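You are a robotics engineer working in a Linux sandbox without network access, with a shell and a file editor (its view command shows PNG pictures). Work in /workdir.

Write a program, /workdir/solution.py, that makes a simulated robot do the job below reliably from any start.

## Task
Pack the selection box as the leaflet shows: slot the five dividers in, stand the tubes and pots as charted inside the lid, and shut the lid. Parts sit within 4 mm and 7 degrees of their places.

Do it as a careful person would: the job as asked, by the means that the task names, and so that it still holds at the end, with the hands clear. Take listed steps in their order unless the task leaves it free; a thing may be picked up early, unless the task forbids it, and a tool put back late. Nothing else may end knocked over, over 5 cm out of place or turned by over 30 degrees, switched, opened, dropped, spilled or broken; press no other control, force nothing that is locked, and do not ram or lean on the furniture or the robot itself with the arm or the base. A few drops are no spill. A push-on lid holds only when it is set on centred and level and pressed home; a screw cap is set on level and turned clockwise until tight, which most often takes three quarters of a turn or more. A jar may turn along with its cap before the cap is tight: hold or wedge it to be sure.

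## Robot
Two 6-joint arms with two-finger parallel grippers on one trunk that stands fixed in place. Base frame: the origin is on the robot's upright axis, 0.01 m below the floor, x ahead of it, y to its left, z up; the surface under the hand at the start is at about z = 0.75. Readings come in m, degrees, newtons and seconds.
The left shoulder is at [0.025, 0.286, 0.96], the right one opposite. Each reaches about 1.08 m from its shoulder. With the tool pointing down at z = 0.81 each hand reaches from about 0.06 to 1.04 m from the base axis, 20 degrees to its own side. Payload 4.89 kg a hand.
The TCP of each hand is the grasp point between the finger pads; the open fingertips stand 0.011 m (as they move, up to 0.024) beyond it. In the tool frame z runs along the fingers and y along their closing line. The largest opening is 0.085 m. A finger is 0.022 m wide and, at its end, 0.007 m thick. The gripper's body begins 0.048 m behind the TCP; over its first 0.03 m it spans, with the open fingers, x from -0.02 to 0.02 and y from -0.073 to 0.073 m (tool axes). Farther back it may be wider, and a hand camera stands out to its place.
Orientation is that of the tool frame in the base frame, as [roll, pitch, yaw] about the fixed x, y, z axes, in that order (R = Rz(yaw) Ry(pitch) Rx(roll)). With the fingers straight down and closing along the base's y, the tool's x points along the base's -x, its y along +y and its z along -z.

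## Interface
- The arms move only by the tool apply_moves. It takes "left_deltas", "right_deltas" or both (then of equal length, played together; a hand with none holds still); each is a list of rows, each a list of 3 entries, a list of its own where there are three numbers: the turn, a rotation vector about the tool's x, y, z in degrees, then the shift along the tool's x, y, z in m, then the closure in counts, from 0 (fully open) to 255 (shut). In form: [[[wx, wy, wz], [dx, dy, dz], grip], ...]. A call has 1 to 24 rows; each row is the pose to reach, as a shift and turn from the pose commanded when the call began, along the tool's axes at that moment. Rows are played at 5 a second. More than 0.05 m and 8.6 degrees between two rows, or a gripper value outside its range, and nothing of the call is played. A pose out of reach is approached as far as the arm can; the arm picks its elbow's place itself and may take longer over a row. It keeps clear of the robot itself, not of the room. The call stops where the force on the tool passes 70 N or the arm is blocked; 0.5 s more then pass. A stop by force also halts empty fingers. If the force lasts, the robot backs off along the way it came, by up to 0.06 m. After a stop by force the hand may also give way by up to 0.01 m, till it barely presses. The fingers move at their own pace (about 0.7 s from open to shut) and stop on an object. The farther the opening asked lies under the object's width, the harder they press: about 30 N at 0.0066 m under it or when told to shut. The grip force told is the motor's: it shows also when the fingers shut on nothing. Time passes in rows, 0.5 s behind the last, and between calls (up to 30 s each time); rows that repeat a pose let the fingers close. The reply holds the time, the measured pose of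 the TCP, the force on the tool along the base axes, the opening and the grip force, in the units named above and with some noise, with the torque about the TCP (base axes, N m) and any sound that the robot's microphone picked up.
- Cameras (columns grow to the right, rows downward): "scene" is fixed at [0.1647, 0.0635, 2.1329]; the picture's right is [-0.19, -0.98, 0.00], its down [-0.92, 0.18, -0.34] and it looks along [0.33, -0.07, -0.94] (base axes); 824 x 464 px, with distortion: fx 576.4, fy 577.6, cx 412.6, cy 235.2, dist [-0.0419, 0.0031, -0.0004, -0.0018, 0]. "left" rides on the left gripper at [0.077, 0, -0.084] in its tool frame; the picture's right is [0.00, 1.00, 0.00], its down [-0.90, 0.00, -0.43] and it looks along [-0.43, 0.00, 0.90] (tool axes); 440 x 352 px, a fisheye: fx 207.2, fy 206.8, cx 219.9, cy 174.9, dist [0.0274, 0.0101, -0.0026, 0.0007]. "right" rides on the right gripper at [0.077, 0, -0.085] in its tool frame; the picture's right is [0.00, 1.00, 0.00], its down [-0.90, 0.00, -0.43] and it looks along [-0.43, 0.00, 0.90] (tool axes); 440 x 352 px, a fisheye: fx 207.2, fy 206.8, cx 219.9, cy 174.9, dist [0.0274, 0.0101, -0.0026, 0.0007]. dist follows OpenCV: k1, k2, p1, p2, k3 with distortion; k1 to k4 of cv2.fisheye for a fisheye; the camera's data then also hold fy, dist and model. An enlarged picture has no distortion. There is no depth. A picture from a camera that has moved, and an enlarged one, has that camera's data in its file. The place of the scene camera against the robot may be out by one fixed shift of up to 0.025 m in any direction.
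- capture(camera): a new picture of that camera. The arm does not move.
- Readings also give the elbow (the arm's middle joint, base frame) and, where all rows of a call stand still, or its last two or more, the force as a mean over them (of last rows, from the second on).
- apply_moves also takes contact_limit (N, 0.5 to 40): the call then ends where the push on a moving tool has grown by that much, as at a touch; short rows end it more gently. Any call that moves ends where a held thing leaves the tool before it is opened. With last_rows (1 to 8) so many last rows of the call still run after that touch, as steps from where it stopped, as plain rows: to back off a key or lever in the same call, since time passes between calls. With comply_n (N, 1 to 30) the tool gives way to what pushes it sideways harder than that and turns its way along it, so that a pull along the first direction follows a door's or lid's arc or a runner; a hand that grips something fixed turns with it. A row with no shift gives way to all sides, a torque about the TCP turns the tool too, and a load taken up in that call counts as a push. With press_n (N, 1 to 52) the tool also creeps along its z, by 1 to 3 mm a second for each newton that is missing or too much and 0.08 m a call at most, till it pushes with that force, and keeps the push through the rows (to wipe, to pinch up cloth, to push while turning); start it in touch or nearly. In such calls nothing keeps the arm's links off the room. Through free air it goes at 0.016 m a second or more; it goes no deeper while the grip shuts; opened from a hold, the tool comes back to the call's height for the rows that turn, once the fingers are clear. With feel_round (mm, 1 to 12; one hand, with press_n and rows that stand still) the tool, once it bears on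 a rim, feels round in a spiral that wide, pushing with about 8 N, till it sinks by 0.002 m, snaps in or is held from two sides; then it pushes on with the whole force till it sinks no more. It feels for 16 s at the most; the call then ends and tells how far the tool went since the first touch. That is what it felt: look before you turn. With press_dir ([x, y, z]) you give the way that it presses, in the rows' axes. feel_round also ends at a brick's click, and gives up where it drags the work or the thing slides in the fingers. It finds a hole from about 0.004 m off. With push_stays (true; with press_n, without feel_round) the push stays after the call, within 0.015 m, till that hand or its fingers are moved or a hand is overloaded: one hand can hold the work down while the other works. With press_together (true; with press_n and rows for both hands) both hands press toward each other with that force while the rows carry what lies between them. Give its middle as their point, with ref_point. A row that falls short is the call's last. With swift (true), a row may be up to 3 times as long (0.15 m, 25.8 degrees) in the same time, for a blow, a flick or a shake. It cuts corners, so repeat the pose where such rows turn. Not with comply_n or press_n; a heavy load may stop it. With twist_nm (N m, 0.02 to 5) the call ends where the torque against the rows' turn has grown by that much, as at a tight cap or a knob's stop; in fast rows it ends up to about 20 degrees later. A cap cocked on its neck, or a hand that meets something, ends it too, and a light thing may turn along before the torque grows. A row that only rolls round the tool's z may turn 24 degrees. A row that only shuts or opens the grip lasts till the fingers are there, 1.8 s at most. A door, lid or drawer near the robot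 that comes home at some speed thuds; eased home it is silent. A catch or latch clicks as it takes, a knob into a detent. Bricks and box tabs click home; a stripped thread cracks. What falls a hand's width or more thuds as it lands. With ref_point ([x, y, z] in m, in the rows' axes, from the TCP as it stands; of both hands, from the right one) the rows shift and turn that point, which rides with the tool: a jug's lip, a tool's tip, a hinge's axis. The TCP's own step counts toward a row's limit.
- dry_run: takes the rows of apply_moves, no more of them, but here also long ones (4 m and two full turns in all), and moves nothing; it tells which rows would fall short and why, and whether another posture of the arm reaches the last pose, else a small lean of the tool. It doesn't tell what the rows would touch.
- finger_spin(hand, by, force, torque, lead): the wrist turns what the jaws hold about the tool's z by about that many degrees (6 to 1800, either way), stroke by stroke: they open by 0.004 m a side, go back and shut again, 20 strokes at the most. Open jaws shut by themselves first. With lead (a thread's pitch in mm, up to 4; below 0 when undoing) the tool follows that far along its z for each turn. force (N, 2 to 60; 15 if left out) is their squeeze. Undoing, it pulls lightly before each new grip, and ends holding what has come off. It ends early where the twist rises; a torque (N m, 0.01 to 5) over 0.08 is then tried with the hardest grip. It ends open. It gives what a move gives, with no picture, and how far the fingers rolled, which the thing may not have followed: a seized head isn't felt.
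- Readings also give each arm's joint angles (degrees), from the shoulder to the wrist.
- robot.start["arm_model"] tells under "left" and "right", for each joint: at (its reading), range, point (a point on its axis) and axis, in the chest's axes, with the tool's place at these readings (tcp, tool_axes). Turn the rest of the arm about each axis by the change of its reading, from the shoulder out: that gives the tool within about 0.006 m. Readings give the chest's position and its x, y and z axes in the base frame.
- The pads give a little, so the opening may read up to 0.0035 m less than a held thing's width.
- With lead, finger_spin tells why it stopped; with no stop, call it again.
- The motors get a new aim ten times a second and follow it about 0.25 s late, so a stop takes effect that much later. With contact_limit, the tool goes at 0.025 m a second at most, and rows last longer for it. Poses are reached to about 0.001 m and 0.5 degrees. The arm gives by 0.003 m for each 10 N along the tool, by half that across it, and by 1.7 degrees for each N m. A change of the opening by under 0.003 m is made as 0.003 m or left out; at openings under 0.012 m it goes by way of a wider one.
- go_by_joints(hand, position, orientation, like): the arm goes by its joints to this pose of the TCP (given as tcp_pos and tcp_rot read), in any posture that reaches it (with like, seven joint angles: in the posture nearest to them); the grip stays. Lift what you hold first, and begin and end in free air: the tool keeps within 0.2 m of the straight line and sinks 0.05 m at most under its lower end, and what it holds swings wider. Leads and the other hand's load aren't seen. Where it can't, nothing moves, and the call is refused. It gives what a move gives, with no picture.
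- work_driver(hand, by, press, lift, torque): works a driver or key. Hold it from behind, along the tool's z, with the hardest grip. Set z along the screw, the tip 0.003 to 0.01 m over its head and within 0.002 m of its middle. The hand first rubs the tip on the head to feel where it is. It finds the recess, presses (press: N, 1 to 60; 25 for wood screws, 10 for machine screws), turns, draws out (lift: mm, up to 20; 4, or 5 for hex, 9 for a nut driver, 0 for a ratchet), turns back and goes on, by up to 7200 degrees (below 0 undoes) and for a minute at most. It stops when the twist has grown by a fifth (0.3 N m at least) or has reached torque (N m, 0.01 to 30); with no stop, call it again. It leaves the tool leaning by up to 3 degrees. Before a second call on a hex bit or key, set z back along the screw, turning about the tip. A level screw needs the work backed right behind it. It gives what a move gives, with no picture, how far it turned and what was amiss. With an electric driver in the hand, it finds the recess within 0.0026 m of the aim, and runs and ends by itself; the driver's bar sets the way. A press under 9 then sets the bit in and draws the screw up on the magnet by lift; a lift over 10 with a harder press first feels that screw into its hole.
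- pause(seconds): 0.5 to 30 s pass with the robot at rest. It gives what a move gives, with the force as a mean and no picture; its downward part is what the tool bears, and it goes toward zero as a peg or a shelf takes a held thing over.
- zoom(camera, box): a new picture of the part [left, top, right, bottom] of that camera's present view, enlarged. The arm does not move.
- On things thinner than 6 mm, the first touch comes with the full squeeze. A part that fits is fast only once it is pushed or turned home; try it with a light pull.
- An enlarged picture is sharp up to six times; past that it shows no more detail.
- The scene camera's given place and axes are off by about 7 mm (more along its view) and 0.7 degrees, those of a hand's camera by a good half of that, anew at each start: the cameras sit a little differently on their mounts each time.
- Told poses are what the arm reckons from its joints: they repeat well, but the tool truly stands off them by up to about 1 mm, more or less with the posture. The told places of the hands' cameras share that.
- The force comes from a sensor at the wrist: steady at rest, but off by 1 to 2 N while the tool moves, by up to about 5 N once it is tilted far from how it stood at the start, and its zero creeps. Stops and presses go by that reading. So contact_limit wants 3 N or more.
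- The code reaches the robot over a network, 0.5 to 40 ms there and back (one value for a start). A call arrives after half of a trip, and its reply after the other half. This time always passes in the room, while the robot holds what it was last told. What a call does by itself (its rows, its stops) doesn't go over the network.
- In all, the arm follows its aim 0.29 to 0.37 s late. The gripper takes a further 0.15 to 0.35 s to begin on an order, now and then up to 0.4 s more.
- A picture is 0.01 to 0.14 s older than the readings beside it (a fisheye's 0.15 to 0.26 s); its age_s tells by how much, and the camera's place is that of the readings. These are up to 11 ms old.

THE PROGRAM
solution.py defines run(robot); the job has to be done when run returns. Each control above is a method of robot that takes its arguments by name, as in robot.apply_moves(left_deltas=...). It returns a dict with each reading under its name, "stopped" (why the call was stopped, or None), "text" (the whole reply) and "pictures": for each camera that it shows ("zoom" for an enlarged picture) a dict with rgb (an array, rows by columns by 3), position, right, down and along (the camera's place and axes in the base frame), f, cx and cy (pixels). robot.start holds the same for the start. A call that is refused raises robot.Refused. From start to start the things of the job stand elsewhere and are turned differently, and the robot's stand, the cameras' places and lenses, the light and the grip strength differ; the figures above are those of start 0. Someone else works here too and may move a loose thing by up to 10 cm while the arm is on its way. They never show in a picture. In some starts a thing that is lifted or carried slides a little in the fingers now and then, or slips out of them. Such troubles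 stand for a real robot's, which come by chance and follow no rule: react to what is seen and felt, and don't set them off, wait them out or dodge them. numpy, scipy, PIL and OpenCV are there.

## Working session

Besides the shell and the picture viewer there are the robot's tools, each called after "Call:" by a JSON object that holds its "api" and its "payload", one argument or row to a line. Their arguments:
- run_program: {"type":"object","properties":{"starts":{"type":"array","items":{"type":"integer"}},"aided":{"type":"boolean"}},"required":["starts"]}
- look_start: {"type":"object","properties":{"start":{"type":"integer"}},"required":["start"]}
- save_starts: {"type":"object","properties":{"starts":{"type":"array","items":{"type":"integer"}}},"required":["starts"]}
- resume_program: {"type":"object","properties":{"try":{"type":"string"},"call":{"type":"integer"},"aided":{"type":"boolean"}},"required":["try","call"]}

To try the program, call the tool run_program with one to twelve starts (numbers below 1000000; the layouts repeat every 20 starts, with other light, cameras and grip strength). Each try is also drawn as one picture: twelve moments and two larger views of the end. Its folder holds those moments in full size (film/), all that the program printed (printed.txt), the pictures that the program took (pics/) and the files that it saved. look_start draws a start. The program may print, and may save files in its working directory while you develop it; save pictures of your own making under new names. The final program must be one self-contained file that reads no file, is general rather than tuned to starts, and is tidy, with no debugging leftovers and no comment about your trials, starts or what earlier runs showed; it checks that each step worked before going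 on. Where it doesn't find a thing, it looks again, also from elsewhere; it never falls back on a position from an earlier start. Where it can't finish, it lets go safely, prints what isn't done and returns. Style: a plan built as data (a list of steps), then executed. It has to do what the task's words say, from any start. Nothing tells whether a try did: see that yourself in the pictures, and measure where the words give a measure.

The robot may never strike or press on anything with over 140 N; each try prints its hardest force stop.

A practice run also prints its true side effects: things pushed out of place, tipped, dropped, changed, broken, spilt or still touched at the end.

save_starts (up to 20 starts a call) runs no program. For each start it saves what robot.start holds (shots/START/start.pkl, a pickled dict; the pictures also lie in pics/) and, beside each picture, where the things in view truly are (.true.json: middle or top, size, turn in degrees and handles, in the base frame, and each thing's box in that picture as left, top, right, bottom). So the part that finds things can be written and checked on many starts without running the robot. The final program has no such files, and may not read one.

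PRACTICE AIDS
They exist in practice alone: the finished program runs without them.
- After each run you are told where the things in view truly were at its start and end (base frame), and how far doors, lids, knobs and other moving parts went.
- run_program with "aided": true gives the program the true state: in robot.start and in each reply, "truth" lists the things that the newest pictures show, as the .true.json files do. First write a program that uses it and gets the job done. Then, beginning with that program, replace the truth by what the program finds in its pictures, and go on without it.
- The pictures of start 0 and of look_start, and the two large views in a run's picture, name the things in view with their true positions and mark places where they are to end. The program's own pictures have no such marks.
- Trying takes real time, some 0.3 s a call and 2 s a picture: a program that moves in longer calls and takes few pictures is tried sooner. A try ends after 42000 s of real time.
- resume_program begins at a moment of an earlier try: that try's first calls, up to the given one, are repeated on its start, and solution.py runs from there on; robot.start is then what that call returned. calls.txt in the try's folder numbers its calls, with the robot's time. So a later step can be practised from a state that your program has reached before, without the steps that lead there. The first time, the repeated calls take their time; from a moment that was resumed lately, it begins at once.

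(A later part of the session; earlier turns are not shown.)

View /tmp/m.png

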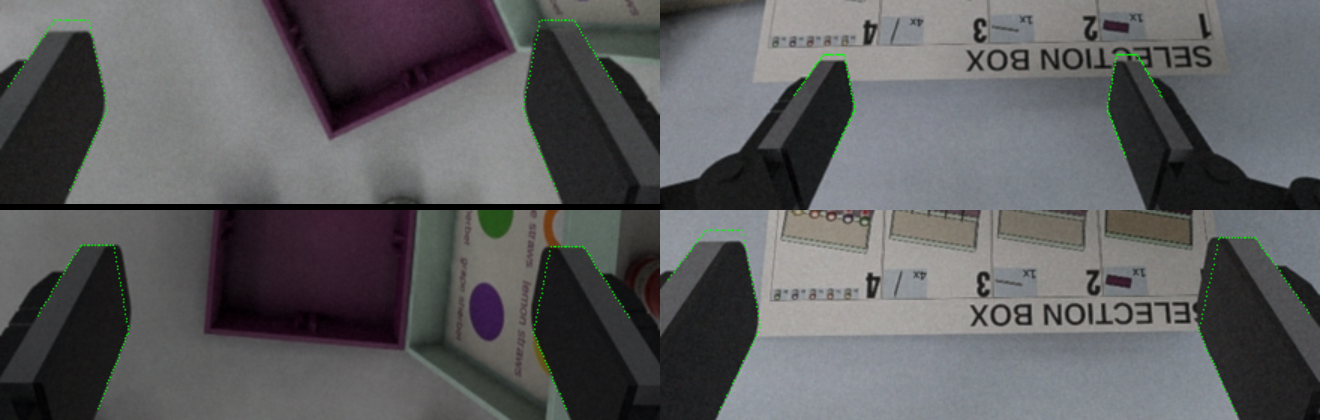

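```bash
cd /workdir && cat build.sh && wc -l src/* && cat src/10_geometry.py src/20_vision.py
```

```text
#!/bin/bash
cd /workdir
if [ "$1" = final ]; then cat src/*.py | grep -v '^ *dbg(' > solution.py
else cat src/*.py $1 dev/rec.py > solution.py; fi
cat src/*.py > dev/sol.py; echo '
def true_off(*a): return None
def dbg(*a):
    with np.printoptions(precision=4, suppress=True, linewidth=200): print(*[("%.4g" % x) if isinstance(x, float) else x for x in a])' >> dev/sol.py
python3 -m py_compile solution.py
  171 src/10_geometry.py
  327 src/20_vision.py
  186 src/30_arm.py
  175 src/40_parts.py
  196 src/50_bench.py
  271 src/60_survey.py
  560 src/70_pack.py
 1886 total
"""Packs the selection box: dividers in, tubes and pots as charted, lid shut.

Lengths are in metres and angles in degrees. Poses are 4 x 4 matrices in the base frame.
"""
import itertools
import math
from dataclasses import dataclass, replace
from typing import Callable

import cv2
import numpy as np
from scipy.optimize import least_squares
from scipy.spatial.distance import cdist
from scipy.spatial.transform import Rotation

# The box's frame: origin under its middle, x along it, y toward the hinge.
BOX_X, BOX_Y, BOX_TOP, BOX_FLOOR, WALL = 0.1188, 0.0486, 0.0316, 0.004, 0.0028
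PITCH, RIB = 0.0468, 0.005
LID_DEPTH, LID_OPEN = 0.0215, 112.5
# A divider's frame: origin in the middle of its lower edge, x along it, z up.
LONG_HALF, SHORT_HALF, DIVIDER_HEIGHT, CARD = 0.1153, 0.0451, 0.028, 0.0027
# The holder's frame: origin under its middle, y toward the long divider.
HOLDER_HALF, HOLDER_TOP, HOLDER_BLOCKS = 0.0798, 0.0076, (0.06, 0.028, 0.028, 0.028, 0.028)
LONG_SEAT, SHORT_SEAT_Y, SHORT_SEATS_X = 0.0615, -0.0304, (-0.0612, -0.0204, 0.0204, 0.0612)
# The leaflet's frame: origin in the middle of its foot, x toward its back.
LEAFLET_HALF, LEAFLET_LENGTH, LEAFLET_LEAN = 0.212, 0.307, 29.0
# The arms.
SHOULDER, UPPER_ARM, FOREARM = (0.06, 0.42, 0.96), 0.425, 0.392
WRIST_ASIDE, WRIST_LINK, TOOL_LENGTH, LINK_RADIUS = 0.134, 0.1, 0.242, 0.052
MAX_SPAN, MAX_ROLL, FULL_OPEN = 0.8125, 170.0, 0.085
NOMINAL_TABLE = 0.745
TRAVEL_HEIGHTS = (0.11, 0.13, 0.16, 0.19, 0.22, 0.26, 0.31, 0.36)
WORK_X, WORK_Y = (0.3, 1.25), (-0.65, 0.75)
UP = np.array([0.0, 0.0, 1.0])


class Trouble(Exception):
    """A step did not go as it should."""


# ---------------------------------------------------------------- geometry

def frame(rotation=np.eye(3), origin=(0, 0, 0)):
    pose = np.eye(4)
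    pose[:3, :3], pose[:3, 3] = rotation, origin
    return pose


def shift(x=0.0, y=0.0, z=0.0):
    return frame(origin=(x, y, z))


def turn(axis, degrees):
    i, j = {"x": (1, 2), "y": (2, 0), "z": (0, 1)}[axis]
    c, s = math.cos(math.radians(degrees)), math.sin(math.radians(degrees))
    pose = np.eye(4)
    pose[i, i], pose[i, j], pose[j, i], pose[j, j] = c, -s, s, c
    return pose


def nudge(six):
    """The pose of a shift and a rotation vector."""
    return frame(cv2.Rodrigues(np.radians(six[3:]))[0], six[:3])


def inverse(pose):
    return frame(pose[:3, :3].T, -pose[:3, :3].T @ pose[:3, 3])


def apply(pose, points):
    return np.asarray(points, float) @ pose[:3, :3].T + pose[:3, 3]


def norm(vectors):
    return np.linalg.norm(vectors, axis=-1)


def unit(vectors):
    return vectors / np.maximum(norm(vectors), 1e-12)[..., None]


def wrap(degrees):
    return (degrees + 180) % 360 - 180


def yaw_of(pose):
    return math.degrees(math.atan2(pose[1, 0], pose[0, 0]))


def distance(a, b):
    return float(norm(a[:3, 3] - b[:3, 3]))


def angle(a, b):
    return math.degrees(math.acos(np.clip((np.sum(a[:3, :3] * b[:3, :3]) - 1) / 2, -1, 1)))


def slope(vector):
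    """The angle between a unit vector and straight up."""
    return math.degrees(math.acos(np.clip(vector[2], -1, 1)))


def pointing(heading, tilt=0.0):
    """Fingers down, the camera looking toward the heading; a tilt swings the fingers that way."""
    return turn("z", heading) @ turn("y", 180 - tilt)


def lattice(xs, ys, zs):
    return np.array(list(itertools.product(xs, ys, zs)), float)


def circle(radius, z, count=48):
    t = np.linspace(0, 2 * math.pi, count, endpoint=False)
    return np.c_[radius * np.cos(t), radius * np.sin(t), np.full(count, z)]


def balls(points, radius):
    return np.c_[points, np.full(len(points), radius)]


def moved_balls(pose, some):
    return np.c_[apply(pose, some[:, :3]), some[:, 3]]


class Solid:
    """A cuboid between two corners, its upright edges rounded: an obstacle to hands and sight."""

    def __init__(self, pose, low, high, rounding=0.0):
        low, high = np.array(low, float), np.array(high, float)
        self.to_local = inverse(pose @ shift(*(low + high) / 2))
        self.half, self.rounding = abs(high - low) / 2, rounding

    def gap(self, points):
        q = abs(apply(self.to_local, points)) - self.half
        x, y, z = q[..., 0] + self.rounding, q[..., 1] + self.rounding, q[..., 2]
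        side = np.hypot(np.maximum(x, 0), np.maximum(y, 0)) + np.minimum(np.maximum(x, y), 0)
        side -= self.rounding
        return np.hypot(np.maximum(side, 0), np.maximum(z, 0)) + np.minimum(np.maximum(side, z), 0)

    def entry(self, eye, rays):
        """How far along each unit ray from the eye the solid begins (inf where the ray misses)."""
        start, rays = apply(self.to_local, eye), rays @ self.to_local[:3, :3].T + 1e-9
        a, b = (-self.half - 0.001 - start) / rays, (self.half + 0.001 - start) / rays
        enter, leave = np.minimum(a, b).max(-1), np.maximum(a, b).min(-1)
        return np.where((enter < leave) & (leave > 0), enter, np.inf)

    def hides(self, eye, points):
        return self.entry(eye, unit(points - eye)) < norm(points - eye) - 0.004


class Cluster:
    """An obstacle made of balls."""

    def __init__(self, some):
        self.balls = some

    def gap(self, points):
        gaps = cdist(points.reshape(-1, 3), self.balls[:, :3]) - self.balls[:, 3]
        return gaps.min(1).reshape(points.shape[:-1])


def least_gaps(poses, body, solids):
    """For each pose of a body of balls, its least gap to the solids."""
    poses = np.asarray(poses)
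    centres = body[:, :3] @ np.swapaxes(poses[..., :3, :3], -1, -2) + poses[..., None, :3, 3]
    reach = (norm(body[:, :3]) + body[:, 3]).max() + 0.05
    gaps = np.full(poses.shape[:-2], 0.05)
    for solid in solids:
        near = solid.gap(poses[..., :3, 3]) < reach
        gaps[near] = np.minimum(gaps[near], (solid.gap(centres[near]) - body[:, 3]).min(-1))
    return gaps


# ---------------------------------------------------------------- vision

def tint(hue, spread, least, most=1.0):
    """A test for colours near a hue whose saturation lies between two bounds."""
    def test(rgb):
        h, s, v = np.moveaxis(cv2.cvtColor(rgb.astype(np.float32), cv2.COLOR_RGB2HSV), -1, 0)
        return (abs(wrap(h - hue)) <= spread) & (s >= least) & (s <= most) & (v > 18)
    return test


def is_pale(rgb):
    return tint(0, 180, 0.0, 0.3)(rgb) & (rgb[..., 1] > 45)


is_plum = tint(323, 24, 0.2)
is_wood = tint(31, 13, 0.34, 0.8)
is_card = tint(43, 20, 0.085, 0.34)
is_mint = tint(135, 35, 0.08, 0.4)
IS_COLOUR = {"red": tint(0, 12, 0.36), "orange": tint(24, 12, 0.45), "yellow": tint(50, 12, 0.45),
             "green": tint(112, 22, 0.33), "purple": tint(274, 22, 0.3)}


@dataclass
class Shape:
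    """A convex body that passes colour tests."""
    corners: np.ndarray
    tests: tuple
    blank: tuple = (0.0, 0.0)       # between these heights it shows no clean edge
    screen: Solid = None            # nor behind this solid, which is given in the body's frame


class View:
    """A white-balanced picture with its camera's pose and the balls of the hand in front of it."""

    def __init__(self, picture, gains, mount=np.eye(4), screen=np.zeros((0, 4))):
        self.rgb = (picture["rgb"] * gains).astype(np.float32)
        self.smooth = cv2.GaussianBlur(self.rgb, (0, 0), 0.7)
        axes = np.c_[picture["right"], picture["down"], picture["along"]]
        self.pose = frame(Rotation.from_matrix(axes).as_matrix(), picture["position"]) @ mount
        self.screen = screen
        self.focal = np.array([picture["f"], picture.get("fy", picture["f"])])
        self.centre = np.array([picture["cx"], picture["cy"]])
        self.model, self.dist = picture.get("model"), picture.get("dist")

    @property
    def eye(self):
        return self.pose[:3, 3]

    def whiten(self, points):
        """Rebalances the colours so that the points are grey; returns the gains used."""
        grey = self.colours(points)[0] + 1
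        gains = np.median(grey.mean(1, keepdims=True) / grey, axis=0)
        self.rgb, self.smooth = self.rgb * gains, self.smooth * gains
        return gains

    def rays(self):
        """The unit ray through each pixel of an enlarged picture."""
        rows, columns = np.indices(self.rgb.shape[:2])
        flat = (np.stack([columns, rows], -1) - self.centre) / self.focal
        return unit(np.dstack([flat, np.ones(rows.shape)])) @ self.pose[:3, :3].T

    def pixels(self, local):
        """Where points given in the camera's frame fall in the picture."""
        if self.model == "fisheye":
            t = np.arctan2(norm(local[..., :2]), local[..., 2])
            bent = t * np.polyval([*self.dist[::-1], 1], t * t)
            return unit(local[..., :2]) * bent[..., None] * self.focal + self.centre
        flat = local[..., :2] / np.maximum(local[..., 2:], 1e-3)
        if self.model == "radial":
            flat = flat * (1 + self.dist[0] * np.minimum(norm(flat), 1.5) ** 2)[..., None]
        return flat * self.focal + self.centre

    def project(self, points):
        return self.pixels(apply(inverse(self.pose), points))

    def frames(self, points):
        uv = self.project(points)
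        return ((uv > 4) & (uv < np.array(self.rgb.shape[1::-1]) - 5)).all(-1)

    def sees(self, points, solids=()):
        points = np.asarray(points, float)
        seen = self.frames(points)
        for solid in solids:
            seen &= ~solid.hides(self.eye, points)
        rays, centres = points - self.eye, self.screen[:, :3] - self.eye
        along = np.clip(unit(rays) @ centres.T, 0, norm(rays)[:, None])
        off = norm(centres) ** 2 - 2 * along * (unit(rays) @ centres.T) + along ** 2
        return seen & (off > (self.screen[:, 3] + 0.0015) ** 2).all(1)

    def at(self, uv, image=None):
        uv = np.clip(uv, -1e4, 1e4).astype(np.float32)
        return cv2.remap(self.smooth if image is None else image, uv[..., 0], uv[..., 1],
                         cv2.INTER_LINEAR)

    def colours(self, points):
        """The colours at a grid of points (a plain list counts as one row)."""
        uv = self.project(points)
        return self.at(uv if uv.ndim == 3 else uv[None])

    def edges(self, uv, normals, tests, reach):
        """How far along each normal the colour last passes one of the tests, and where it does so."""
        steps = np.arange(-reach - 6.0, reach + 7)
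        line = uv[:, None] + steps[:, None] * normals[:, None]
        aside = (normals[:, ::-1] * [1, -1])[:, None]
        sharp, soft = (sum(self.at(line + k * aside, image) for k in (-1.5, 0, 1.5)) / 3
                       for image in (self.rgb, self.smooth))
        behind, ranks = np.array([[1, 1, 1, 0, 0, 0, 0, 0, 0]]) / 3, []
        for member in (test(soft).astype(np.float32) for test in tests):
            other = (1 - member) * (soft.max(-1) > 10)
            ends = np.minimum(cv2.filter2D(member, -1, behind), cv2.filter2D(other, -1, behind[:, ::-1]))
            beyond = np.clip(np.cumsum(member[:, ::-1], 1)[:, ::-1] - 2, 0, 2)
            ranks.append((ends > 0.9) + 0.1 * (cv2.filter2D(member, -1, np.array([[1.0, 0, -1]])) - beyond))
        rank = np.max([rank - 0.15 * k for k, rank in enumerate(ranks)], 0) - 0.1 * abs(steps) / reach
        rows, best = np.arange(len(uv)), rank[:, 6:-6].argmax(1) + 6
        change = norm(np.diff(sharp, axis=1) * [0.55, 0.75, 0.35])
        near = best[:, None] + np.arange(-2, 2)
        peak = near[rows, change[rows[:, None], near].argmax(1)]
        a, b, c = (np.log(change[rows, peak + k] + 2) for k in (-1, 0, 1))
        fine = np.clip(0.5 * (a - c) / np.minimum(a - 2 * b + c, -1e-3), -1, 1)
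        return steps[peak] + 0.5 + fine, rank[rows, best] > 0.5

    def outline(self, pose, shape, solids):
        """Visible points of a shape's outline (in its own frame), their pixels and normals."""
        local = apply(inverse(self.pose) @ pose, shape.corners)
        flat = local[:, :2] / np.maximum(local[:, 2:], 1e-3)
        hull = cv2.convexHull((flat * 1000).astype(np.float32), returnPoints=False)[:, 0]
        ring = shape.corners[np.r_[hull, hull[0]]]
        lengths = norm(np.diff(flat[np.r_[hull, hull[0]]], axis=0))
        run = np.r_[0, np.cumsum(np.maximum(lengths, np.minimum(8 * lengths, lengths.mean() / 2)))]
        marks = (np.arange(160) + 0.5) * run[-1] / 160
        points, ahead = (np.array([np.interp(marks + d, run, axis) for axis in ring.T]).T
                         for d in (0, 1e-5))
        seen = self.sees(apply(pose, points), solids)
        seen &= (points[:, 2] <= shape.blank[0]) | (points[:, 2] >= shape.blank[1])
        if shape.screen:
            seen &= ~shape.screen.hides(apply(inverse(pose), self.eye), points)
        uv = self.project(apply(pose, points))
        normals = unit(self.project(apply(pose, ahead)) - uv)[:, ::-1] * [1, -1]
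        return points[seen], uv[seen], normals[seen]


def white_gains(rgb):
    """Gains that turn the grey bench and walls neutral."""
    pixels = cv2.blur(rgb, (5, 5)).astype(np.float32)
    gains = np.ones(3)
    for most in (0.2, 0.1):
        grey = pixels[tint(0, 180, 0, most)(pixels * gains) & (pixels[..., 1] > 75)]
        if len(grey):
            gains = np.median(grey.mean(1, keepdims=True) / grey, axis=0)
    return gains


@dataclass
class Fit:
    pose: np.ndarray
    share: float        # the part of the visible outline on which the picture has an edge
    count: int          # the number of such points
    remount: np.ndarray


def fit_outline(views, shapes, pose, freedom, reach, solids=(), about=None, mount_freedom=(0,) * 6):
    """Moves a model, and the camera's mount if that is free, till its outline meets the edges.

    freedom is the expected error along and round the axes of the frame 'about', or else the model's
    own (0 where fixed), and reach is how far off the edges are sought.
    """
    about = pose if about is None else about
    model = np.linalg.solve(about, pose)
    spread = np.r_[freedom, mount_freedom].astype(float)
    free = np.flatnonzero(spread)
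    cameras = {view: view.pose for view in views}

    def unpack(x):
        full = np.zeros(12)
        full[free] = x * spread[free]
        return about @ nudge(full[:6]) @ model, nudge(full[6:])

    def misses(x):
        placed, mounted = unpack(x)
        return np.concatenate([
            ((view.pixels(apply(inverse(cameras[view] @ mounted) @ placed, points)) - uv) * normals).sum(1)
            for view, points, uv, normals in found])

    x = np.zeros(len(free))
    for part_of_reach in (1, 0.5, 0.15, 0):
        placed, mounted = unpack(x)
        found, sought = [], 0
        for view, shape in itertools.product(views, shapes):
            view.pose = cameras[view] @ mounted
            points, uv, normals = view.outline(placed, shape, solids)
            if len(points):
                scale = view.focal[0] / distance(view.pose, placed)
                offsets, ok = view.edges(uv, normals, shape.tests, int(part_of_reach * reach * scale) + 3)
                found.append((view, points[ok], (uv + offsets[:, None] * normals)[ok], normals[ok]))
                sought += len(points)
        if sum(len(entry[1]) for entry in found) < 12:
            return Fit(pose, 0.0, 0, np.eye(4))
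        soft = 0.6 + 0.2 * part_of_reach * reach * scale

        def costs(x):
            miss = misses(x) / soft
            return np.r_[0.5 * np.sign(miss) * np.sqrt(np.log1p(miss ** 2)), x]
        x = least_squares(costs, x, max_nfev=25).x
    good = int((abs(misses(x)) < max(1.2, 0.0005 * scale)).sum())
    placed, mounted = unpack(x)
    return Fit(placed, good / sought, good, mounted)


class Silhouette:
    """Where a view matches a part's colour, but for the known solids that may look alike."""

    def __init__(self, view, match, table, solids, alike):
        self.view, rays = view, view.rays()
        self.range = np.min([solid.entry(view.eye, rays) for solid in solids], 0)
        known = np.isfinite(np.min([solid.entry(view.eye, rays) for solid in alike], 0))
        self.scale = view.focal[0] / (view.eye[2] - table)
        hand = np.zeros(known.shape, np.uint8)
        for *centre, radius in view.screen[apply(inverse(view.pose), view.screen[:, :3])[:, 2] > 0.03]:
            size = 1.3 * radius * view.focal[0] / norm(centre - view.eye)
            cv2.circle(hand, view.project(centre).astype(int).tolist(), int(size), 1, -1)
        match = match.astype(np.uint8)
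        solidly = cv2.morphologyEx(match, cv2.MORPH_CLOSE, np.ones((7, 7)))
        too_big = cv2.dilate(cv2.erode(solidly, self.disc(0.05)), self.disc(0.07))
        self.mask = match * (1 - too_big) * (1 - cv2.dilate(known.astype(np.uint8), self.disc(0.002)))
        self.votes = (self.mask - (1.0 - match) * (1 - hand)).astype(np.float32)

    def disc(self, width):
        return cv2.getStructuringElement(cv2.MORPH_ELLIPSE, (int(width * self.scale) | 1,) * 2)

    def patches(self, height, least):
        """The middles, taken to be at that height, of the patches larger than 'least'."""
        merged = cv2.morphologyEx(cv2.medianBlur(self.mask, 3), cv2.MORPH_CLOSE, self.disc(0.014))
        _, _, sizes, middles = cv2.connectedComponentsWithStats(merged)
        columns, rows = middles[1:][sizes[1:, cv2.CC_STAT_AREA] > least * self.scale ** 2].astype(int).T
        rays = self.view.rays()[rows, columns]
        return self.view.eye + rays * (height - self.view.eye[2]) / rays[:, 2:]

    def support(self, poses, skin, blur):
        """For each pose of a skin, the area that it shows on the colour less that off it."""
        turned = np.swapaxes(poses[:, :3, :3], 1, 2)
        points = skin[:, :3] @ turned + poses[:, None, :3, 3]
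        facing = np.maximum((skin[:, 3:] @ turned * unit(self.view.eye - points)).sum(-1), 0)
        uv = self.view.project(points)
        shown = norm(points - self.view.eye) < self.view.at(uv, np.minimum(self.range, 9)) + 0.006
        votes = self.view.at(uv, cv2.GaussianBlur(self.votes, (0, 0), blur * self.scale))
        return (facing * shown * votes).sum(1)


def match_silhouettes(silhouettes, skin, guesses, floor):
    """Breeds guessed poses of a skin till one fills the silhouettes; returns it with its support.

    A skin's rows are points of the coloured surface with their normals, as long as their areas.
    """
    chance, middle = np.random.default_rng(0), skin[:, :3].mean(0)
    poses = guesses[:, None]
    for size, families in zip(np.geomspace(0.006, 0.0004, 24), np.geomspace(60, 3, 24).astype(int)):
        flat = poses.reshape(-1, 4, 4)
        sunk = np.maximum(floor - (skin[:, :3] @ flat[:, 2, :3].T + flat[:, 2, 3]).min(0), 0)
        support = sum(one.support(flat, skin, size / 3 + 0.0004) for one in silhouettes) - 0.1 * sunk
        support = support.reshape(poses.shape[:2])
        order = np.argsort(-support.max(1))[:families]
        best = poses[order, support[order].argmax(1)]
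        steps = chance.normal(size=(families, 24, 6)) * size * (chance.random((families, 24, 6)) < 0.5)
        steps[:, 0] = 0
        levers = np.hypot(*(np.roll(np.ptp(skin[:, :3], axis=0), k) for k in (1, 2))) / 2
        changes = np.tile(np.eye(4), (families, 24, 1, 1))
        turns = Rotation.from_rotvec((steps[..., 3:] / levers).reshape(-1, 3)).as_matrix()
        changes[..., :3, :3], changes[..., :3, 3] = turns.reshape(families, 24, 3, 3), steps[..., :3]
        poses = best[:, None] @ shift(*middle) @ changes @ shift(*-middle)
    return best[0], float(support.max()) / len(silhouettes)


def bench_grid(z, step, xs=WORK_X, ys=WORK_Y):
    x, y = np.meshgrid(np.arange(*xs, step), np.arange(*ys, step))
    return np.stack([x, y, np.full_like(x, z)], -1)


def spot(views, pattern, table, yaws):
    """The pose on the bench at which a pattern of colour patches matches best, and its score.

    A pattern lists (colour test, height, patches), each patch as (x0, x1, y0, y1, weight).
    """
    step, size = 0.004, 60
    maps = []
    for test, height, _ in pattern:
        grid = bench_grid(table + height, step)
        colours = [view.colours(grid) for view in views]
        hits = [test(c) for c in colours]
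        looks = sum((hit | (c.max(-1) > 60)).astype(np.float32) for hit, c in zip(hits, colours))
        maps.append(sum(hit.astype(np.float32) for hit in hits) / np.maximum(looks, 1))
    around = bench_grid(0, 1, (-size, size + 1), (-size, size + 1)) * step
    best = (-np.inf, None)
    for yaw in yaws:
        x, y, _ = np.moveaxis(apply(turn("z", -yaw), around), -1, 0)
        score = 0
        for image, (_, _, patches) in zip(maps, pattern):
            masks = [((x >= x0) & (x <= x1) & (y >= y0) & (y <= y1), w) for x0, x1, y0, y1, w in patches]
            kernel = sum(w * mask / mask.sum() for mask, w in masks)
            score = score + cv2.filter2D(image, -1, kernel, borderType=cv2.BORDER_CONSTANT)
        if score.max() > best[0]:
            x, y, _ = grid[np.unravel_index(score.argmax(), score.shape)]
            best = (float(score.max()), shift(x, y, table) @ turn("z", yaw))
    return best[1], best[0]


def island(half_x, half_y, border):
    """Patches that score 1 for a rectangle of a colour with none of it around."""
    ratio = half_x * half_y / ((half_x + border) * (half_y + border) - half_x * half_y)
    return [(-half_x, half_x, -half_y, half_y, 1 + ratio),
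            (-half_x - border, half_x + border, -half_y - border, half_y + border, -1 - ratio)]


BOX_PATTERN = [(is_plum, 0.02, island(BOX_X, BOX_Y, 0.03)),
               (is_mint, 0.118, [(-0.11, 0.11, 0.086, 0.103, 0.3), (-0.11, 0.11, -0.103, -0.086, -0.3)])]
HOLDER_PATTERN = [(is_wood, HOLDER_TOP, island(HOLDER_HALF, HOLDER_HALF, 0.025))]
LEAFLET_PATTERN = [
    (is_mint, 0.064, [(0.026, 0.044, y - 0.036, y + 0.036, 0.2) for y in (0.051, -0.051, -0.153)]
     + [(x, x + 0.012, -0.19, 0.09, -0.3) for x in (-0.016, 0.074)]),
    (is_plum, 0.152, [(0.075, 0.093, y - 0.036, y + 0.036, 0.15) for y in (0.155, 0.051, -0.051, -0.153)]
     + [(0.03, 0.045, -0.19, 0.19, -0.4)])]
# A wall seen at a glancing angle mirrors the bench, so its foot is screened off as if by an eave.
BOX_SHAPE = Shape(lattice((-BOX_X, BOX_X), (-BOX_Y, BOX_Y), (0, BOX_TOP)), (is_plum,),
                  screen=Solid(np.eye(4), (-0.124, -0.054, 0.026), (0.124, 0.054, 0.027)))
LID_SHAPE = Shape(lattice((-BOX_X, BOX_X), (-2 * BOX_Y, 0), (0, LID_DEPTH)), (is_mint,))
HOLDER_SHAPE = Shape(lattice(*[(-HOLDER_HALF, HOLDER_HALF)] * 2, (0, HOLDER_TOP - 0.0008)), (is_wood,))
```

```bash
cd /workdir && cat src/30_arm.py src/40_parts.py
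```

```text
# ---------------------------------------------------------------- arms

def fingertip(opening):
    """How far the fingertips stand beyond the TCP."""
    return math.sqrt(0.05715 ** 2 - (opening / 2 - 0.005) ** 2) - 0.0332


def hand_balls(opening, camera):
    """The gripper and its camera as balls (x, y, z, radius) in the tool's frame."""
    tip, y = fingertip(opening), opening / 2
    knuckle, elbow = (y + 0.026, tip - 0.051), (0.057 + 0.11 * opening, -0.066 - 0.28 * opening)
    finger = np.vstack([
        balls(lattice((-0.0075, -0.0025, 0.0025, 0.0075), [y + 0.0035],
                      tip - np.array([0.0035, 0.01, 0.017, 0.024, 0.031])), 0.0035),
        balls(lattice((-0.004, 0.004), [y + 0.0082], tip - np.array([0.012, 0.02, 0.028, 0.036])), 0.005),
        balls(lattice((-0.007, 0.007), (y + 0.008, y + 0.017), [tip - 0.047]), 0.0075),
        balls([(x, *p) for x in (-0.006, 0.006) for p in np.linspace(knuckle, elbow, 5)], 0.008),
        balls([(x, *p) for x in (-0.0115, 0.0115)
               for p in np.linspace((y + 0.008, tip - 0.045), (0.013, -0.082), 5)[1:]], 0.0075),
        balls([(0, 0.012, -0.066), (0, 0.033, -0.085)], 0.015),
        balls([(-0.045, 0.008, -0.098), (-0.045, 0.008, -0.115)], 0.012)])
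    return np.vstack([finger, finger * [1, -1, 1, 1], balls(circle(0.028, -0.114, 10), 0.011),
                      balls(lattice([0], [0], (-0.145, -0.175, -0.205)), 0.042),
                      balls([camera + (0.005, 0, -0.019)], 0.022)])


def grip_counts(opening):
    widths, counts = (0, 0.0185, 0.0312, 0.0484, 0.0653, FULL_OPEN), (255, 200, 160, 110, 60, 0)
    return int(round(np.interp(opening, widths, counts)))


class Arm:
    """One arm with its gripper and camera."""

    def __init__(self, robot, name):
        self.robot, self.name, self.side = robot, name, 1 if name == "left" else -1
        self.shoulder = np.array(SHOULDER) * (1, self.side, 1)
        self.reading = robot.start
        self.aim, self.opening = self.pose, FULL_OPEN
        self.load, self.grasp = None, None      # the part in the fingers, and how it is held
        picture = robot.start["pictures"][name]
        self.gains, self.mount = white_gains(picture["rgb"]), np.eye(4)
        self.lens = View(picture, self.gains)
        self.told_camera = inverse(self.pose) @ self.lens.pose

    @property
    def pose(self):
        rotation = Rotation.from_euler("xyz", self.reading[self.name + "_tcp_rot"], degrees=True)
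        return frame(rotation.as_matrix(), self.reading[self.name + "_tcp_pos"])

    @property
    def width(self):
        return self.reading[self.name + "_gripper_width"]

    @property
    def load_pose(self):
        return self.pose @ inverse(self.grasp.tool)

    @property
    def camera(self):
        return self.told_camera @ self.mount

    def body(self, opening=None):
        """The balls of the hand as it is now with its load, or of the empty hand at an opening."""
        hand = hand_balls(min(self.width, FULL_OPEN) if opening is None else opening, self.camera[:3, 3])
        if opening is None and self.load:
            return np.vstack([moved_balls(inverse(self.grasp.tool), self.load.balls), hand])
        return hand

    def posture(self, poses, utmost=False):
        """For each tool pose: the shoulder-to-wrist span (inf out of easy, or utmost, reach), the hand's
        heading counted on through the wrist's roll, and the balls of the wrist and forearm."""
        poses = np.asarray(poses)
        x, z = poses[:, :3, 0], poses[:, :3, 2]
        wrist = poses[:, :3, 3] - TOOL_LENGTH * z - self.shoulder
        bearing = (np.arctan2(wrist[:, 1], wrist[:, 0])
                   + self.side * np.arcsin(np.minimum(WRIST_ASIDE / norm(wrist[:, :2]), 1)))
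        ahead = np.c_[np.cos(bearing), np.sin(bearing), 0 * bearing]
        aside = np.cross(UP, ahead)
        link = unit(np.cross(z, aside))
        knee = wrist - WRIST_LINK * link
        end = knee + self.side * WRIST_ASIDE * aside
        span = norm(end)
        roll = np.degrees(np.arctan2((np.cross(link, x) * z).sum(1), -(link * x).sum(1)))
        along = (span ** 2 + UPPER_ARM ** 2 - FOREARM ** 2) / (2 * span)
        rise = np.sqrt(np.maximum(UPPER_ARM ** 2 - along ** 2, 0))
        elbow = unit(end) * along[:, None] + np.cross(unit(end), aside) * rise[:, None]
        centres = [wrist, wrist - 0.05 * link, knee - 0.008 * link, (knee + end) / 2,
                   end + self.side * 0.01 * aside] + [end + k * (elbow - end) for k in (0.15, 0.3, 0.45, 0.6)]
        ok = ((span < MAX_SPAN + 0.0025 * utmost) & (abs(roll) < MAX_ROLL + 4 * utmost)
              & ((end * ahead).sum(1) > 0.17 - 0.01 * utmost) & (abs((z * aside).sum(1)) < 0.9 + 0.02 * utmost))
        return np.where(ok, span, np.inf), np.degrees(bearing) + roll, np.stack(centres, 1) + self.shoulder

    def obstacle(self):
        """The hand and forearm as they stand now."""
        links = balls(self.posture([self.pose])[2][0], LINK_RADIUS)
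        return Cluster(np.vstack([moved_balls(self.pose, self.body()), links]))

    def between(self, start, end, parts):
        """Poses on the straight way from start to end, turning the way that the wrist can."""
        swings, headings = [], []
        for pose in (start, end):
            axis = np.cross((0, 0, -1), pose[:3, 2])
            swings.append(unit(axis) * math.degrees(math.atan2(norm(axis), -pose[2, 2])))
            headings.append(yaw_of(nudge(np.r_[0, 0, 0, -swings[-1]]) @ pose) + 180)
        wound = np.diff(self.posture([start, end])[1])[0]
        sweep = wound + wrap(headings[1] - headings[0] - wound)
        first, last = np.r_[start[:3, 3], swings[0]], np.r_[end[:3, 3], swings[1]]
        return [nudge(first + k * (last - first)) @ pointing(headings[0] + k * sweep) for k in parts]

    def leg(self, start, end, stride):
        """The rows from start to end, easing in and out."""
        probe = self.between(start, end, np.linspace(0, 1, 9))
        turning = 8 * max(angle(a, b) for a, b in zip(probe, probe[1:]))
        count = math.ceil(max(distance(start, end) / stride, turning / 8, 0.01))
        paces = np.convolve(np.ones(count), np.ones(3 if stride > 0.01 else 1))
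        return self.between(start, end, np.cumsum(paces) / paces.sum())

    def play(self, poses, **options):
        """Plays poses as rows; returns why it stopped, or None."""
        for chunk in np.array_split(np.array(poses), math.ceil(len(poses) / 21)):
            steps = inverse(self.aim) @ chunk
            turns = Rotation.from_matrix(steps[:, :3, :3]).as_rotvec(degrees=True)
            rows = [[w.tolist(), step[:3, 3].tolist(), grip_counts(self.opening)]
                    for w, step in zip(turns, steps)]
            self.reading = self.robot.apply_moves(**{self.name + "_deltas": rows}, **options)
            stopped = self.reading["stopped"]
            self.aim = self.pose if stopped else chunk[-1]
            if self.load and self.width < self.grasp.width - 0.0015:
                part, self.load = self.load, None
                part.lose(self.pose @ inverse(self.grasp.tool))
                raise Trouble(f"the {part.name} slipped out of the fingers")
            if stopped:
                return stopped
        return None

    def move(self, *goals, stride=0.04):
        """Goes through the goals in free air."""
        rows = [row for a, b in zip((self.aim,) + goals, goals) for row in self.leg(a, b, stride)]
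        stopped = self.play(rows)
        if stopped:
            raise Trouble(stopped)

    def feel(self, goal, limit, stride=0.003):
        """Goes slowly toward the goal; returns whether something stopped the hand."""
        return bool(self.play(self.leg(self.aim, goal, stride), contact_limit=limit))

    def grip(self, opening):
        if opening != self.opening:
            self.opening = opening
            self.play([self.aim] * 2)

    def seize(self, part, grasp):
        """Shuts the fingers on the part; returns whether they hold something of its width."""
        self.grip(max(0.0, grasp.width - grasp.squeeze))
        if self.width > max(0.001, grasp.width - 0.003) and self.width < grasp.width + 0.0025:
            self.load, self.grasp, part.packed = part, replace(grasp, width=self.width), False
        return self.load is part

    def let_go(self):
        self.load = None
        self.grip(self.grasp.release)

    def settle(self):
        """Lets the hand come to rest in free air."""
        self.reading = self.robot.pause(seconds=0.5)
        self.aim = self.pose

    def picture(self, points=None, of_load=False):
        """A picture from the hand at rest: enlarged to show the points, or else the whole view."""
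        self.settle()
        if points is None:
            picture = self.robot.capture(camera=self.name)["pictures"][self.name]
        else:
            local = apply(inverse(self.pose @ self.camera), points)
            flat = np.clip(local[:, :2] / np.maximum(local[:, 2:], 1e-3), -1.0, 1.0)
            middle, half = (flat.min(0) + flat.max(0)) / 2, max(np.ptp(flat, axis=0).max() / 2, 0.18)
            middle = np.clip(middle, half - 1.0, 1.0 - half)
            uv = self.lens.pixels(lattice(*[(m - half, m + half) for m in middle], [1]))
            box = [uv[:2, 0].mean(), uv[::2, 1].mean(), uv[2:, 0].mean(), uv[1::2, 1].mean()]
            reply = self.robot.zoom(camera=self.name, box=[int(round(side)) for side in box])
            picture = reply["pictures"]["zoom"]
        screen = self.body(self.width if of_load else None)
        return View(picture, self.gains, self.mount, moved_balls(self.pose, screen[:-1]))


# ---------------------------------------------------------------- parts

@dataclass
class Grasp:
    tool: np.ndarray        # the tool's pose in the part's frame
    width: float
    openings: tuple         # to come down with, the roomiest first
    release: float
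    cost: float = 0.0
    squeeze: float = 0.008
    graze: float = 0.0      # how early the fingertips may meet what the part lies on


def pinch(x, z, tilt, width):
    """The tool's pose in a part's frame with the fingertips' lowest corner at height z."""
    drop = 0.0075 * abs(math.sin(math.radians(tilt))) + 0.0035 * (1 - math.cos(math.radians(tilt)))
    return shift(x, 0, z + drop) @ pointing(0, tilt) @ shift(z=-fingertip(width))


class Part:
    """Something to be packed. Its pose is None as long as it is not known."""
    pose, last_seen, place, packed, height = None, None, None, False, 0.0

    def lose(self, pose):
        self.pose, self.last_seen, self.packed = None, pose[:3, 3].copy(), False

    @property
    def middle(self):
        return shift(z=self.height / 2)

    def flipped(self, pose):
        return pose @ self.middle @ turn("x", 180) @ inverse(self.middle)


class Divider(Part):
    height, yaws, colour_test = DIVIDER_HEIGHT, (0, 180), staticmethod(is_card)

    def __init__(self, name, half):
        self.name, self.half = name, half
        faces = (-CARD / 2, CARD / 2)
        corners = np.vstack([lattice((-half, half), faces, (0.004, self.height)),
                             lattice((0.002 - half, half - 0.002), faces, [0])])
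        self.shapes = [Shape(corners, (is_pale, is_card))]
        along = np.linspace(0.002 - half, half - 0.002, 15 + int(100 * half))
        self.balls = balls(lattice(along, [0], (0.002, self.height - 0.002)), 0.0015)
        step = 2 * half / len(along)
        self.skin = np.array(
            [(x, y, z, 0, np.sign(y) * step * 0.007, 0) for x in along for y in faces
             for z in (0.0015, 0.009, 0.019, 0.0265)]
            + [(x, 0, z, 0, 0, way * step * CARD) for x in along for z, way in ((0, -1), (self.height, 1))])
        if half == LONG_HALF:
            self.notches = lattice(PITCH * np.arange(-1.5, 2), [0], np.arange(0.018, 0.027, 0.001))
        else:
            self.notches = lattice([0], [0], np.arange(0.002, 0.011, 0.001))

    def solid(self):
        return Solid(self.pose, (-self.half, -CARD / 2, 0), (self.half, CARD / 2, self.height))

    def grasps(self):
        """By its faces from above, beside the notches, best with one end under the camera."""
        offsets = (0, -0.045) if self.half == LONG_HALF else (-0.021, 0.021)
        return [Grasp(pinch(x, 0.013, tilt, CARD), CARD, (0.022,), 0.013, 30 * abs(self.half + x - 0.07))
                for x in offsets for tilt in (0, 7, -7, 14, -14, 22, -22, 30, -30)]

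    def odd_grasps(self):
        """By its faces from any side, or lightly by its long edges: for one that has fallen."""
        end = self.half - 0.015
        offsets = np.linspace(-end, end, 7 if self.half == LONG_HALF else 5)
        faces = [pinch(x, 0.015, tilt, CARD) for x in offsets for tilt in (0, 30, -30, 55, -55)]
        faces += [self.middle @ turn("y", 90) @ pinch(0, end, tilt, CARD) for tilt in (0, 20, -20)]
        edges = [self.middle @ turn("x", 90) @ pinch(x, -0.004, tilt, self.height)
                 for x in offsets for tilt in (0, 20, -20, 40, -40)]
        flips = (np.eye(4), self.flipped(turn("z", 180)))
        return ([Grasp(flip @ tool, CARD, (0.022, 0.013), 0.022) for tool in faces for flip in flips]
                + [Grasp(flip @ tool, self.height, (0.042, 0.035), 0.038, 0.5, 0.0045, 0.0055)
                   for tool in edges for flip in flips])

    def attitudes(self):
        """The ways to leave it on the bench, the better kind first: flat, or about to fall flat."""
        flat = [shift(z=CARD / 2) @ turn("x", 90) @ inverse(self.middle)]
        leaning = [shift(z=0.0125) @ turn("x", roll) @ inverse(self.middle) for roll in (35, 145)]
        return [[turn("z", yaw) @ pose for yaw in range(0, 360, 45) for pose in flat + leaning]]

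    def right_way_up(self, views, pose):
        """How clearly the views show notches where the pose has them."""
        def look(view, aside):
            return view.colours(apply(pose @ shift(aside), self.notches))[0]
        return sum(np.minimum(*(norm(look(view, 0) - look(view, aside)) for aside in (-0.007, 0.007))).mean()
                   * abs(unit(view.eye - pose[:3, 3]) @ pose[:3, 1]) for view in views)


class Sweet(Part):
    """A tube or a pot; its frame's origin is in the middle of its foot."""
    yaws = range(0, 360, 15)

    def __init__(self, kind, colour):
        self.name, self.kind, self.colour_test = f"{colour} {kind}", kind, IS_COLOUR[colour]
        self.radius, self.height = r, h = (0.0145, 0.044) if kind == "tube" else (0.0163, 0.0426)
        cap = [circle(r, h - 0.0075), circle(r - 0.0002, h - 0.0005), circle(r - 0.0007, h)]
        tests = (self.colour_test,)
        if kind == "tube":
            self.shapes = [Shape(np.vstack(cap + [circle(0.0125, 0.004)]), tests, (0, 0.035)),
                           Shape(circle(0.009, h), (is_pale,), screen=Solid(np.eye(4), (-r, -r, 0), (r, r, h)))]
            bands = [(0.0125, z, 0.0078, 0) for z in (0.007, 0.015, 0.023, 0.031)] + [(0.012, h, 0, 0.0055)]
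        else:
            self.shapes = [Shape(np.vstack(cap + [circle(0.0135, 0)]), tests, (0.0015, 0.034))]
            bands = [(0.0133 + 0.07 * z, z, 0.006, 0) for z in (0.002, 0.0095, 0.028, 0.033)]
            bands += [(0.0125, h, 0, 0.008), (0.004, h, 0, 0.008), (0.01, 0, 0, -0.009)]
        bands += [(r, h - 0.006, 0.004, 0), (r, h - 0.0015, 0.004, 0)]
        self.skin = np.vstack([np.c_[circle(radius, z, 16), circle(wall, top, 16) * radius * math.pi / 8]
                               for radius, z, wall, top in bands])
        self.balls = np.vstack([balls(circle(r - 0.003, z, 8), 0.003) for z in (0.003, h / 2, h - 0.003)])

    def solid(self):
        r = self.radius
        return Solid(self.pose, (-r, -r, 0), (r, r, self.height), r)

    def grasp(self, tool, width, cost=0.0):
        return Grasp(tool, width, (width + 0.026, width + 0.012, width + 0.006), width + 0.006, cost)

    def grasps(self):
        """By its cap, so that in the box the fingers stay over the dividers."""
        width = 2 * self.radius
        return [self.grasp(pinch(0.003 * np.sign(tilt), DIVIDER_HEIGHT + 0.003, tilt, width), width)
                for tilt in (0, 8, -8, 16, -16, 24, -24)]

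    def odd_grasps(self):
        """Aslant by its cap or its body, or by its ends: for one that lies, or stands far off."""
        def across(z, tilt, width, turned=0):
            axes = shift(z=z) @ turn("x", turned) @ pointing(0, tilt)
            return axes @ shift(z=0.004 - fingertip(width)), width
        body = 0.029 if self.kind == "tube" else 0.031
        return ([self.grasp(*across(0.033, side * tilt, 2 * self.radius))
                 for tilt in (24, 32, 39, 46, 53, 60, 75, 90) for side in (1, -1)]
                + [self.grasp(*across(0.02, side * tilt, body), 1) for tilt in (120, 135, 150) for side in (1, -1)]
                + [self.grasp(*across(self.height / 2, 0, self.height, turned), 1) for turned in (90, -90)])

    def attitudes(self):
        """The ways to leave it on the bench, the better kind first: standing, or lying."""
        lying = shift(z=self.radius) @ turn("y", 90) @ inverse(self.middle)
        return [[np.eye(4)], [turn("z", yaw) @ lying for yaw in range(0, 360, 90)]]

    def right_way_up(self, views, pose):
        """How well the views show the cap where the pose has it."""
        return fit_outline(views, self.shapes, pose, (0.002,) * 3 + (4, 4, 0), 0.003, about=pose @ self.middle).count


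def cap_candidates(view, height):
    """Places at which the view shows something like a cap: (kind, colour, point)."""
    step = 0.0015
    coarse = bench_grid(height, 0.02).reshape(-1, 3)
    shown = coarse[view.frames(coarse)]
    if len(shown) < 2:
        return
    low, high = shown.min(0) - 0.03, shown.max(0) + 0.03
    grid = bench_grid(height, step, (low[0], high[0]), (low[1], high[1]))
    colours = view.colours(grid)
    radii = norm(bench_grid(0, 1, (-17, 18), (-17, 18))) * step

    def fill(mask, inner, outer):
        ring = (radii >= inner) & (radii <= outer)
        return cv2.filter2D(mask.astype(np.float32), -1, ring / ring.sum())

    pale = fill(is_pale(colours), 0, 0.006)
    for colour, test in IS_COLOUR.items():
        mask = test(colours)
        spill = fill(mask, 0.019, 0.025)
        for kind, score, least in (("pot", fill(mask, 0, 0.0145), 0.88),
                                   ("tube", np.minimum(fill(mask, 0.0102, 0.0135), pale), 0.65)):
            count, labels = cv2.connectedComponents(((score > least) & (spill < 0.5)).astype(np.uint8))
            for label in range(1, count):
                blob = labels == label
                yield kind, colour, grid[blob][(score - spill)[blob].argmax()]
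```

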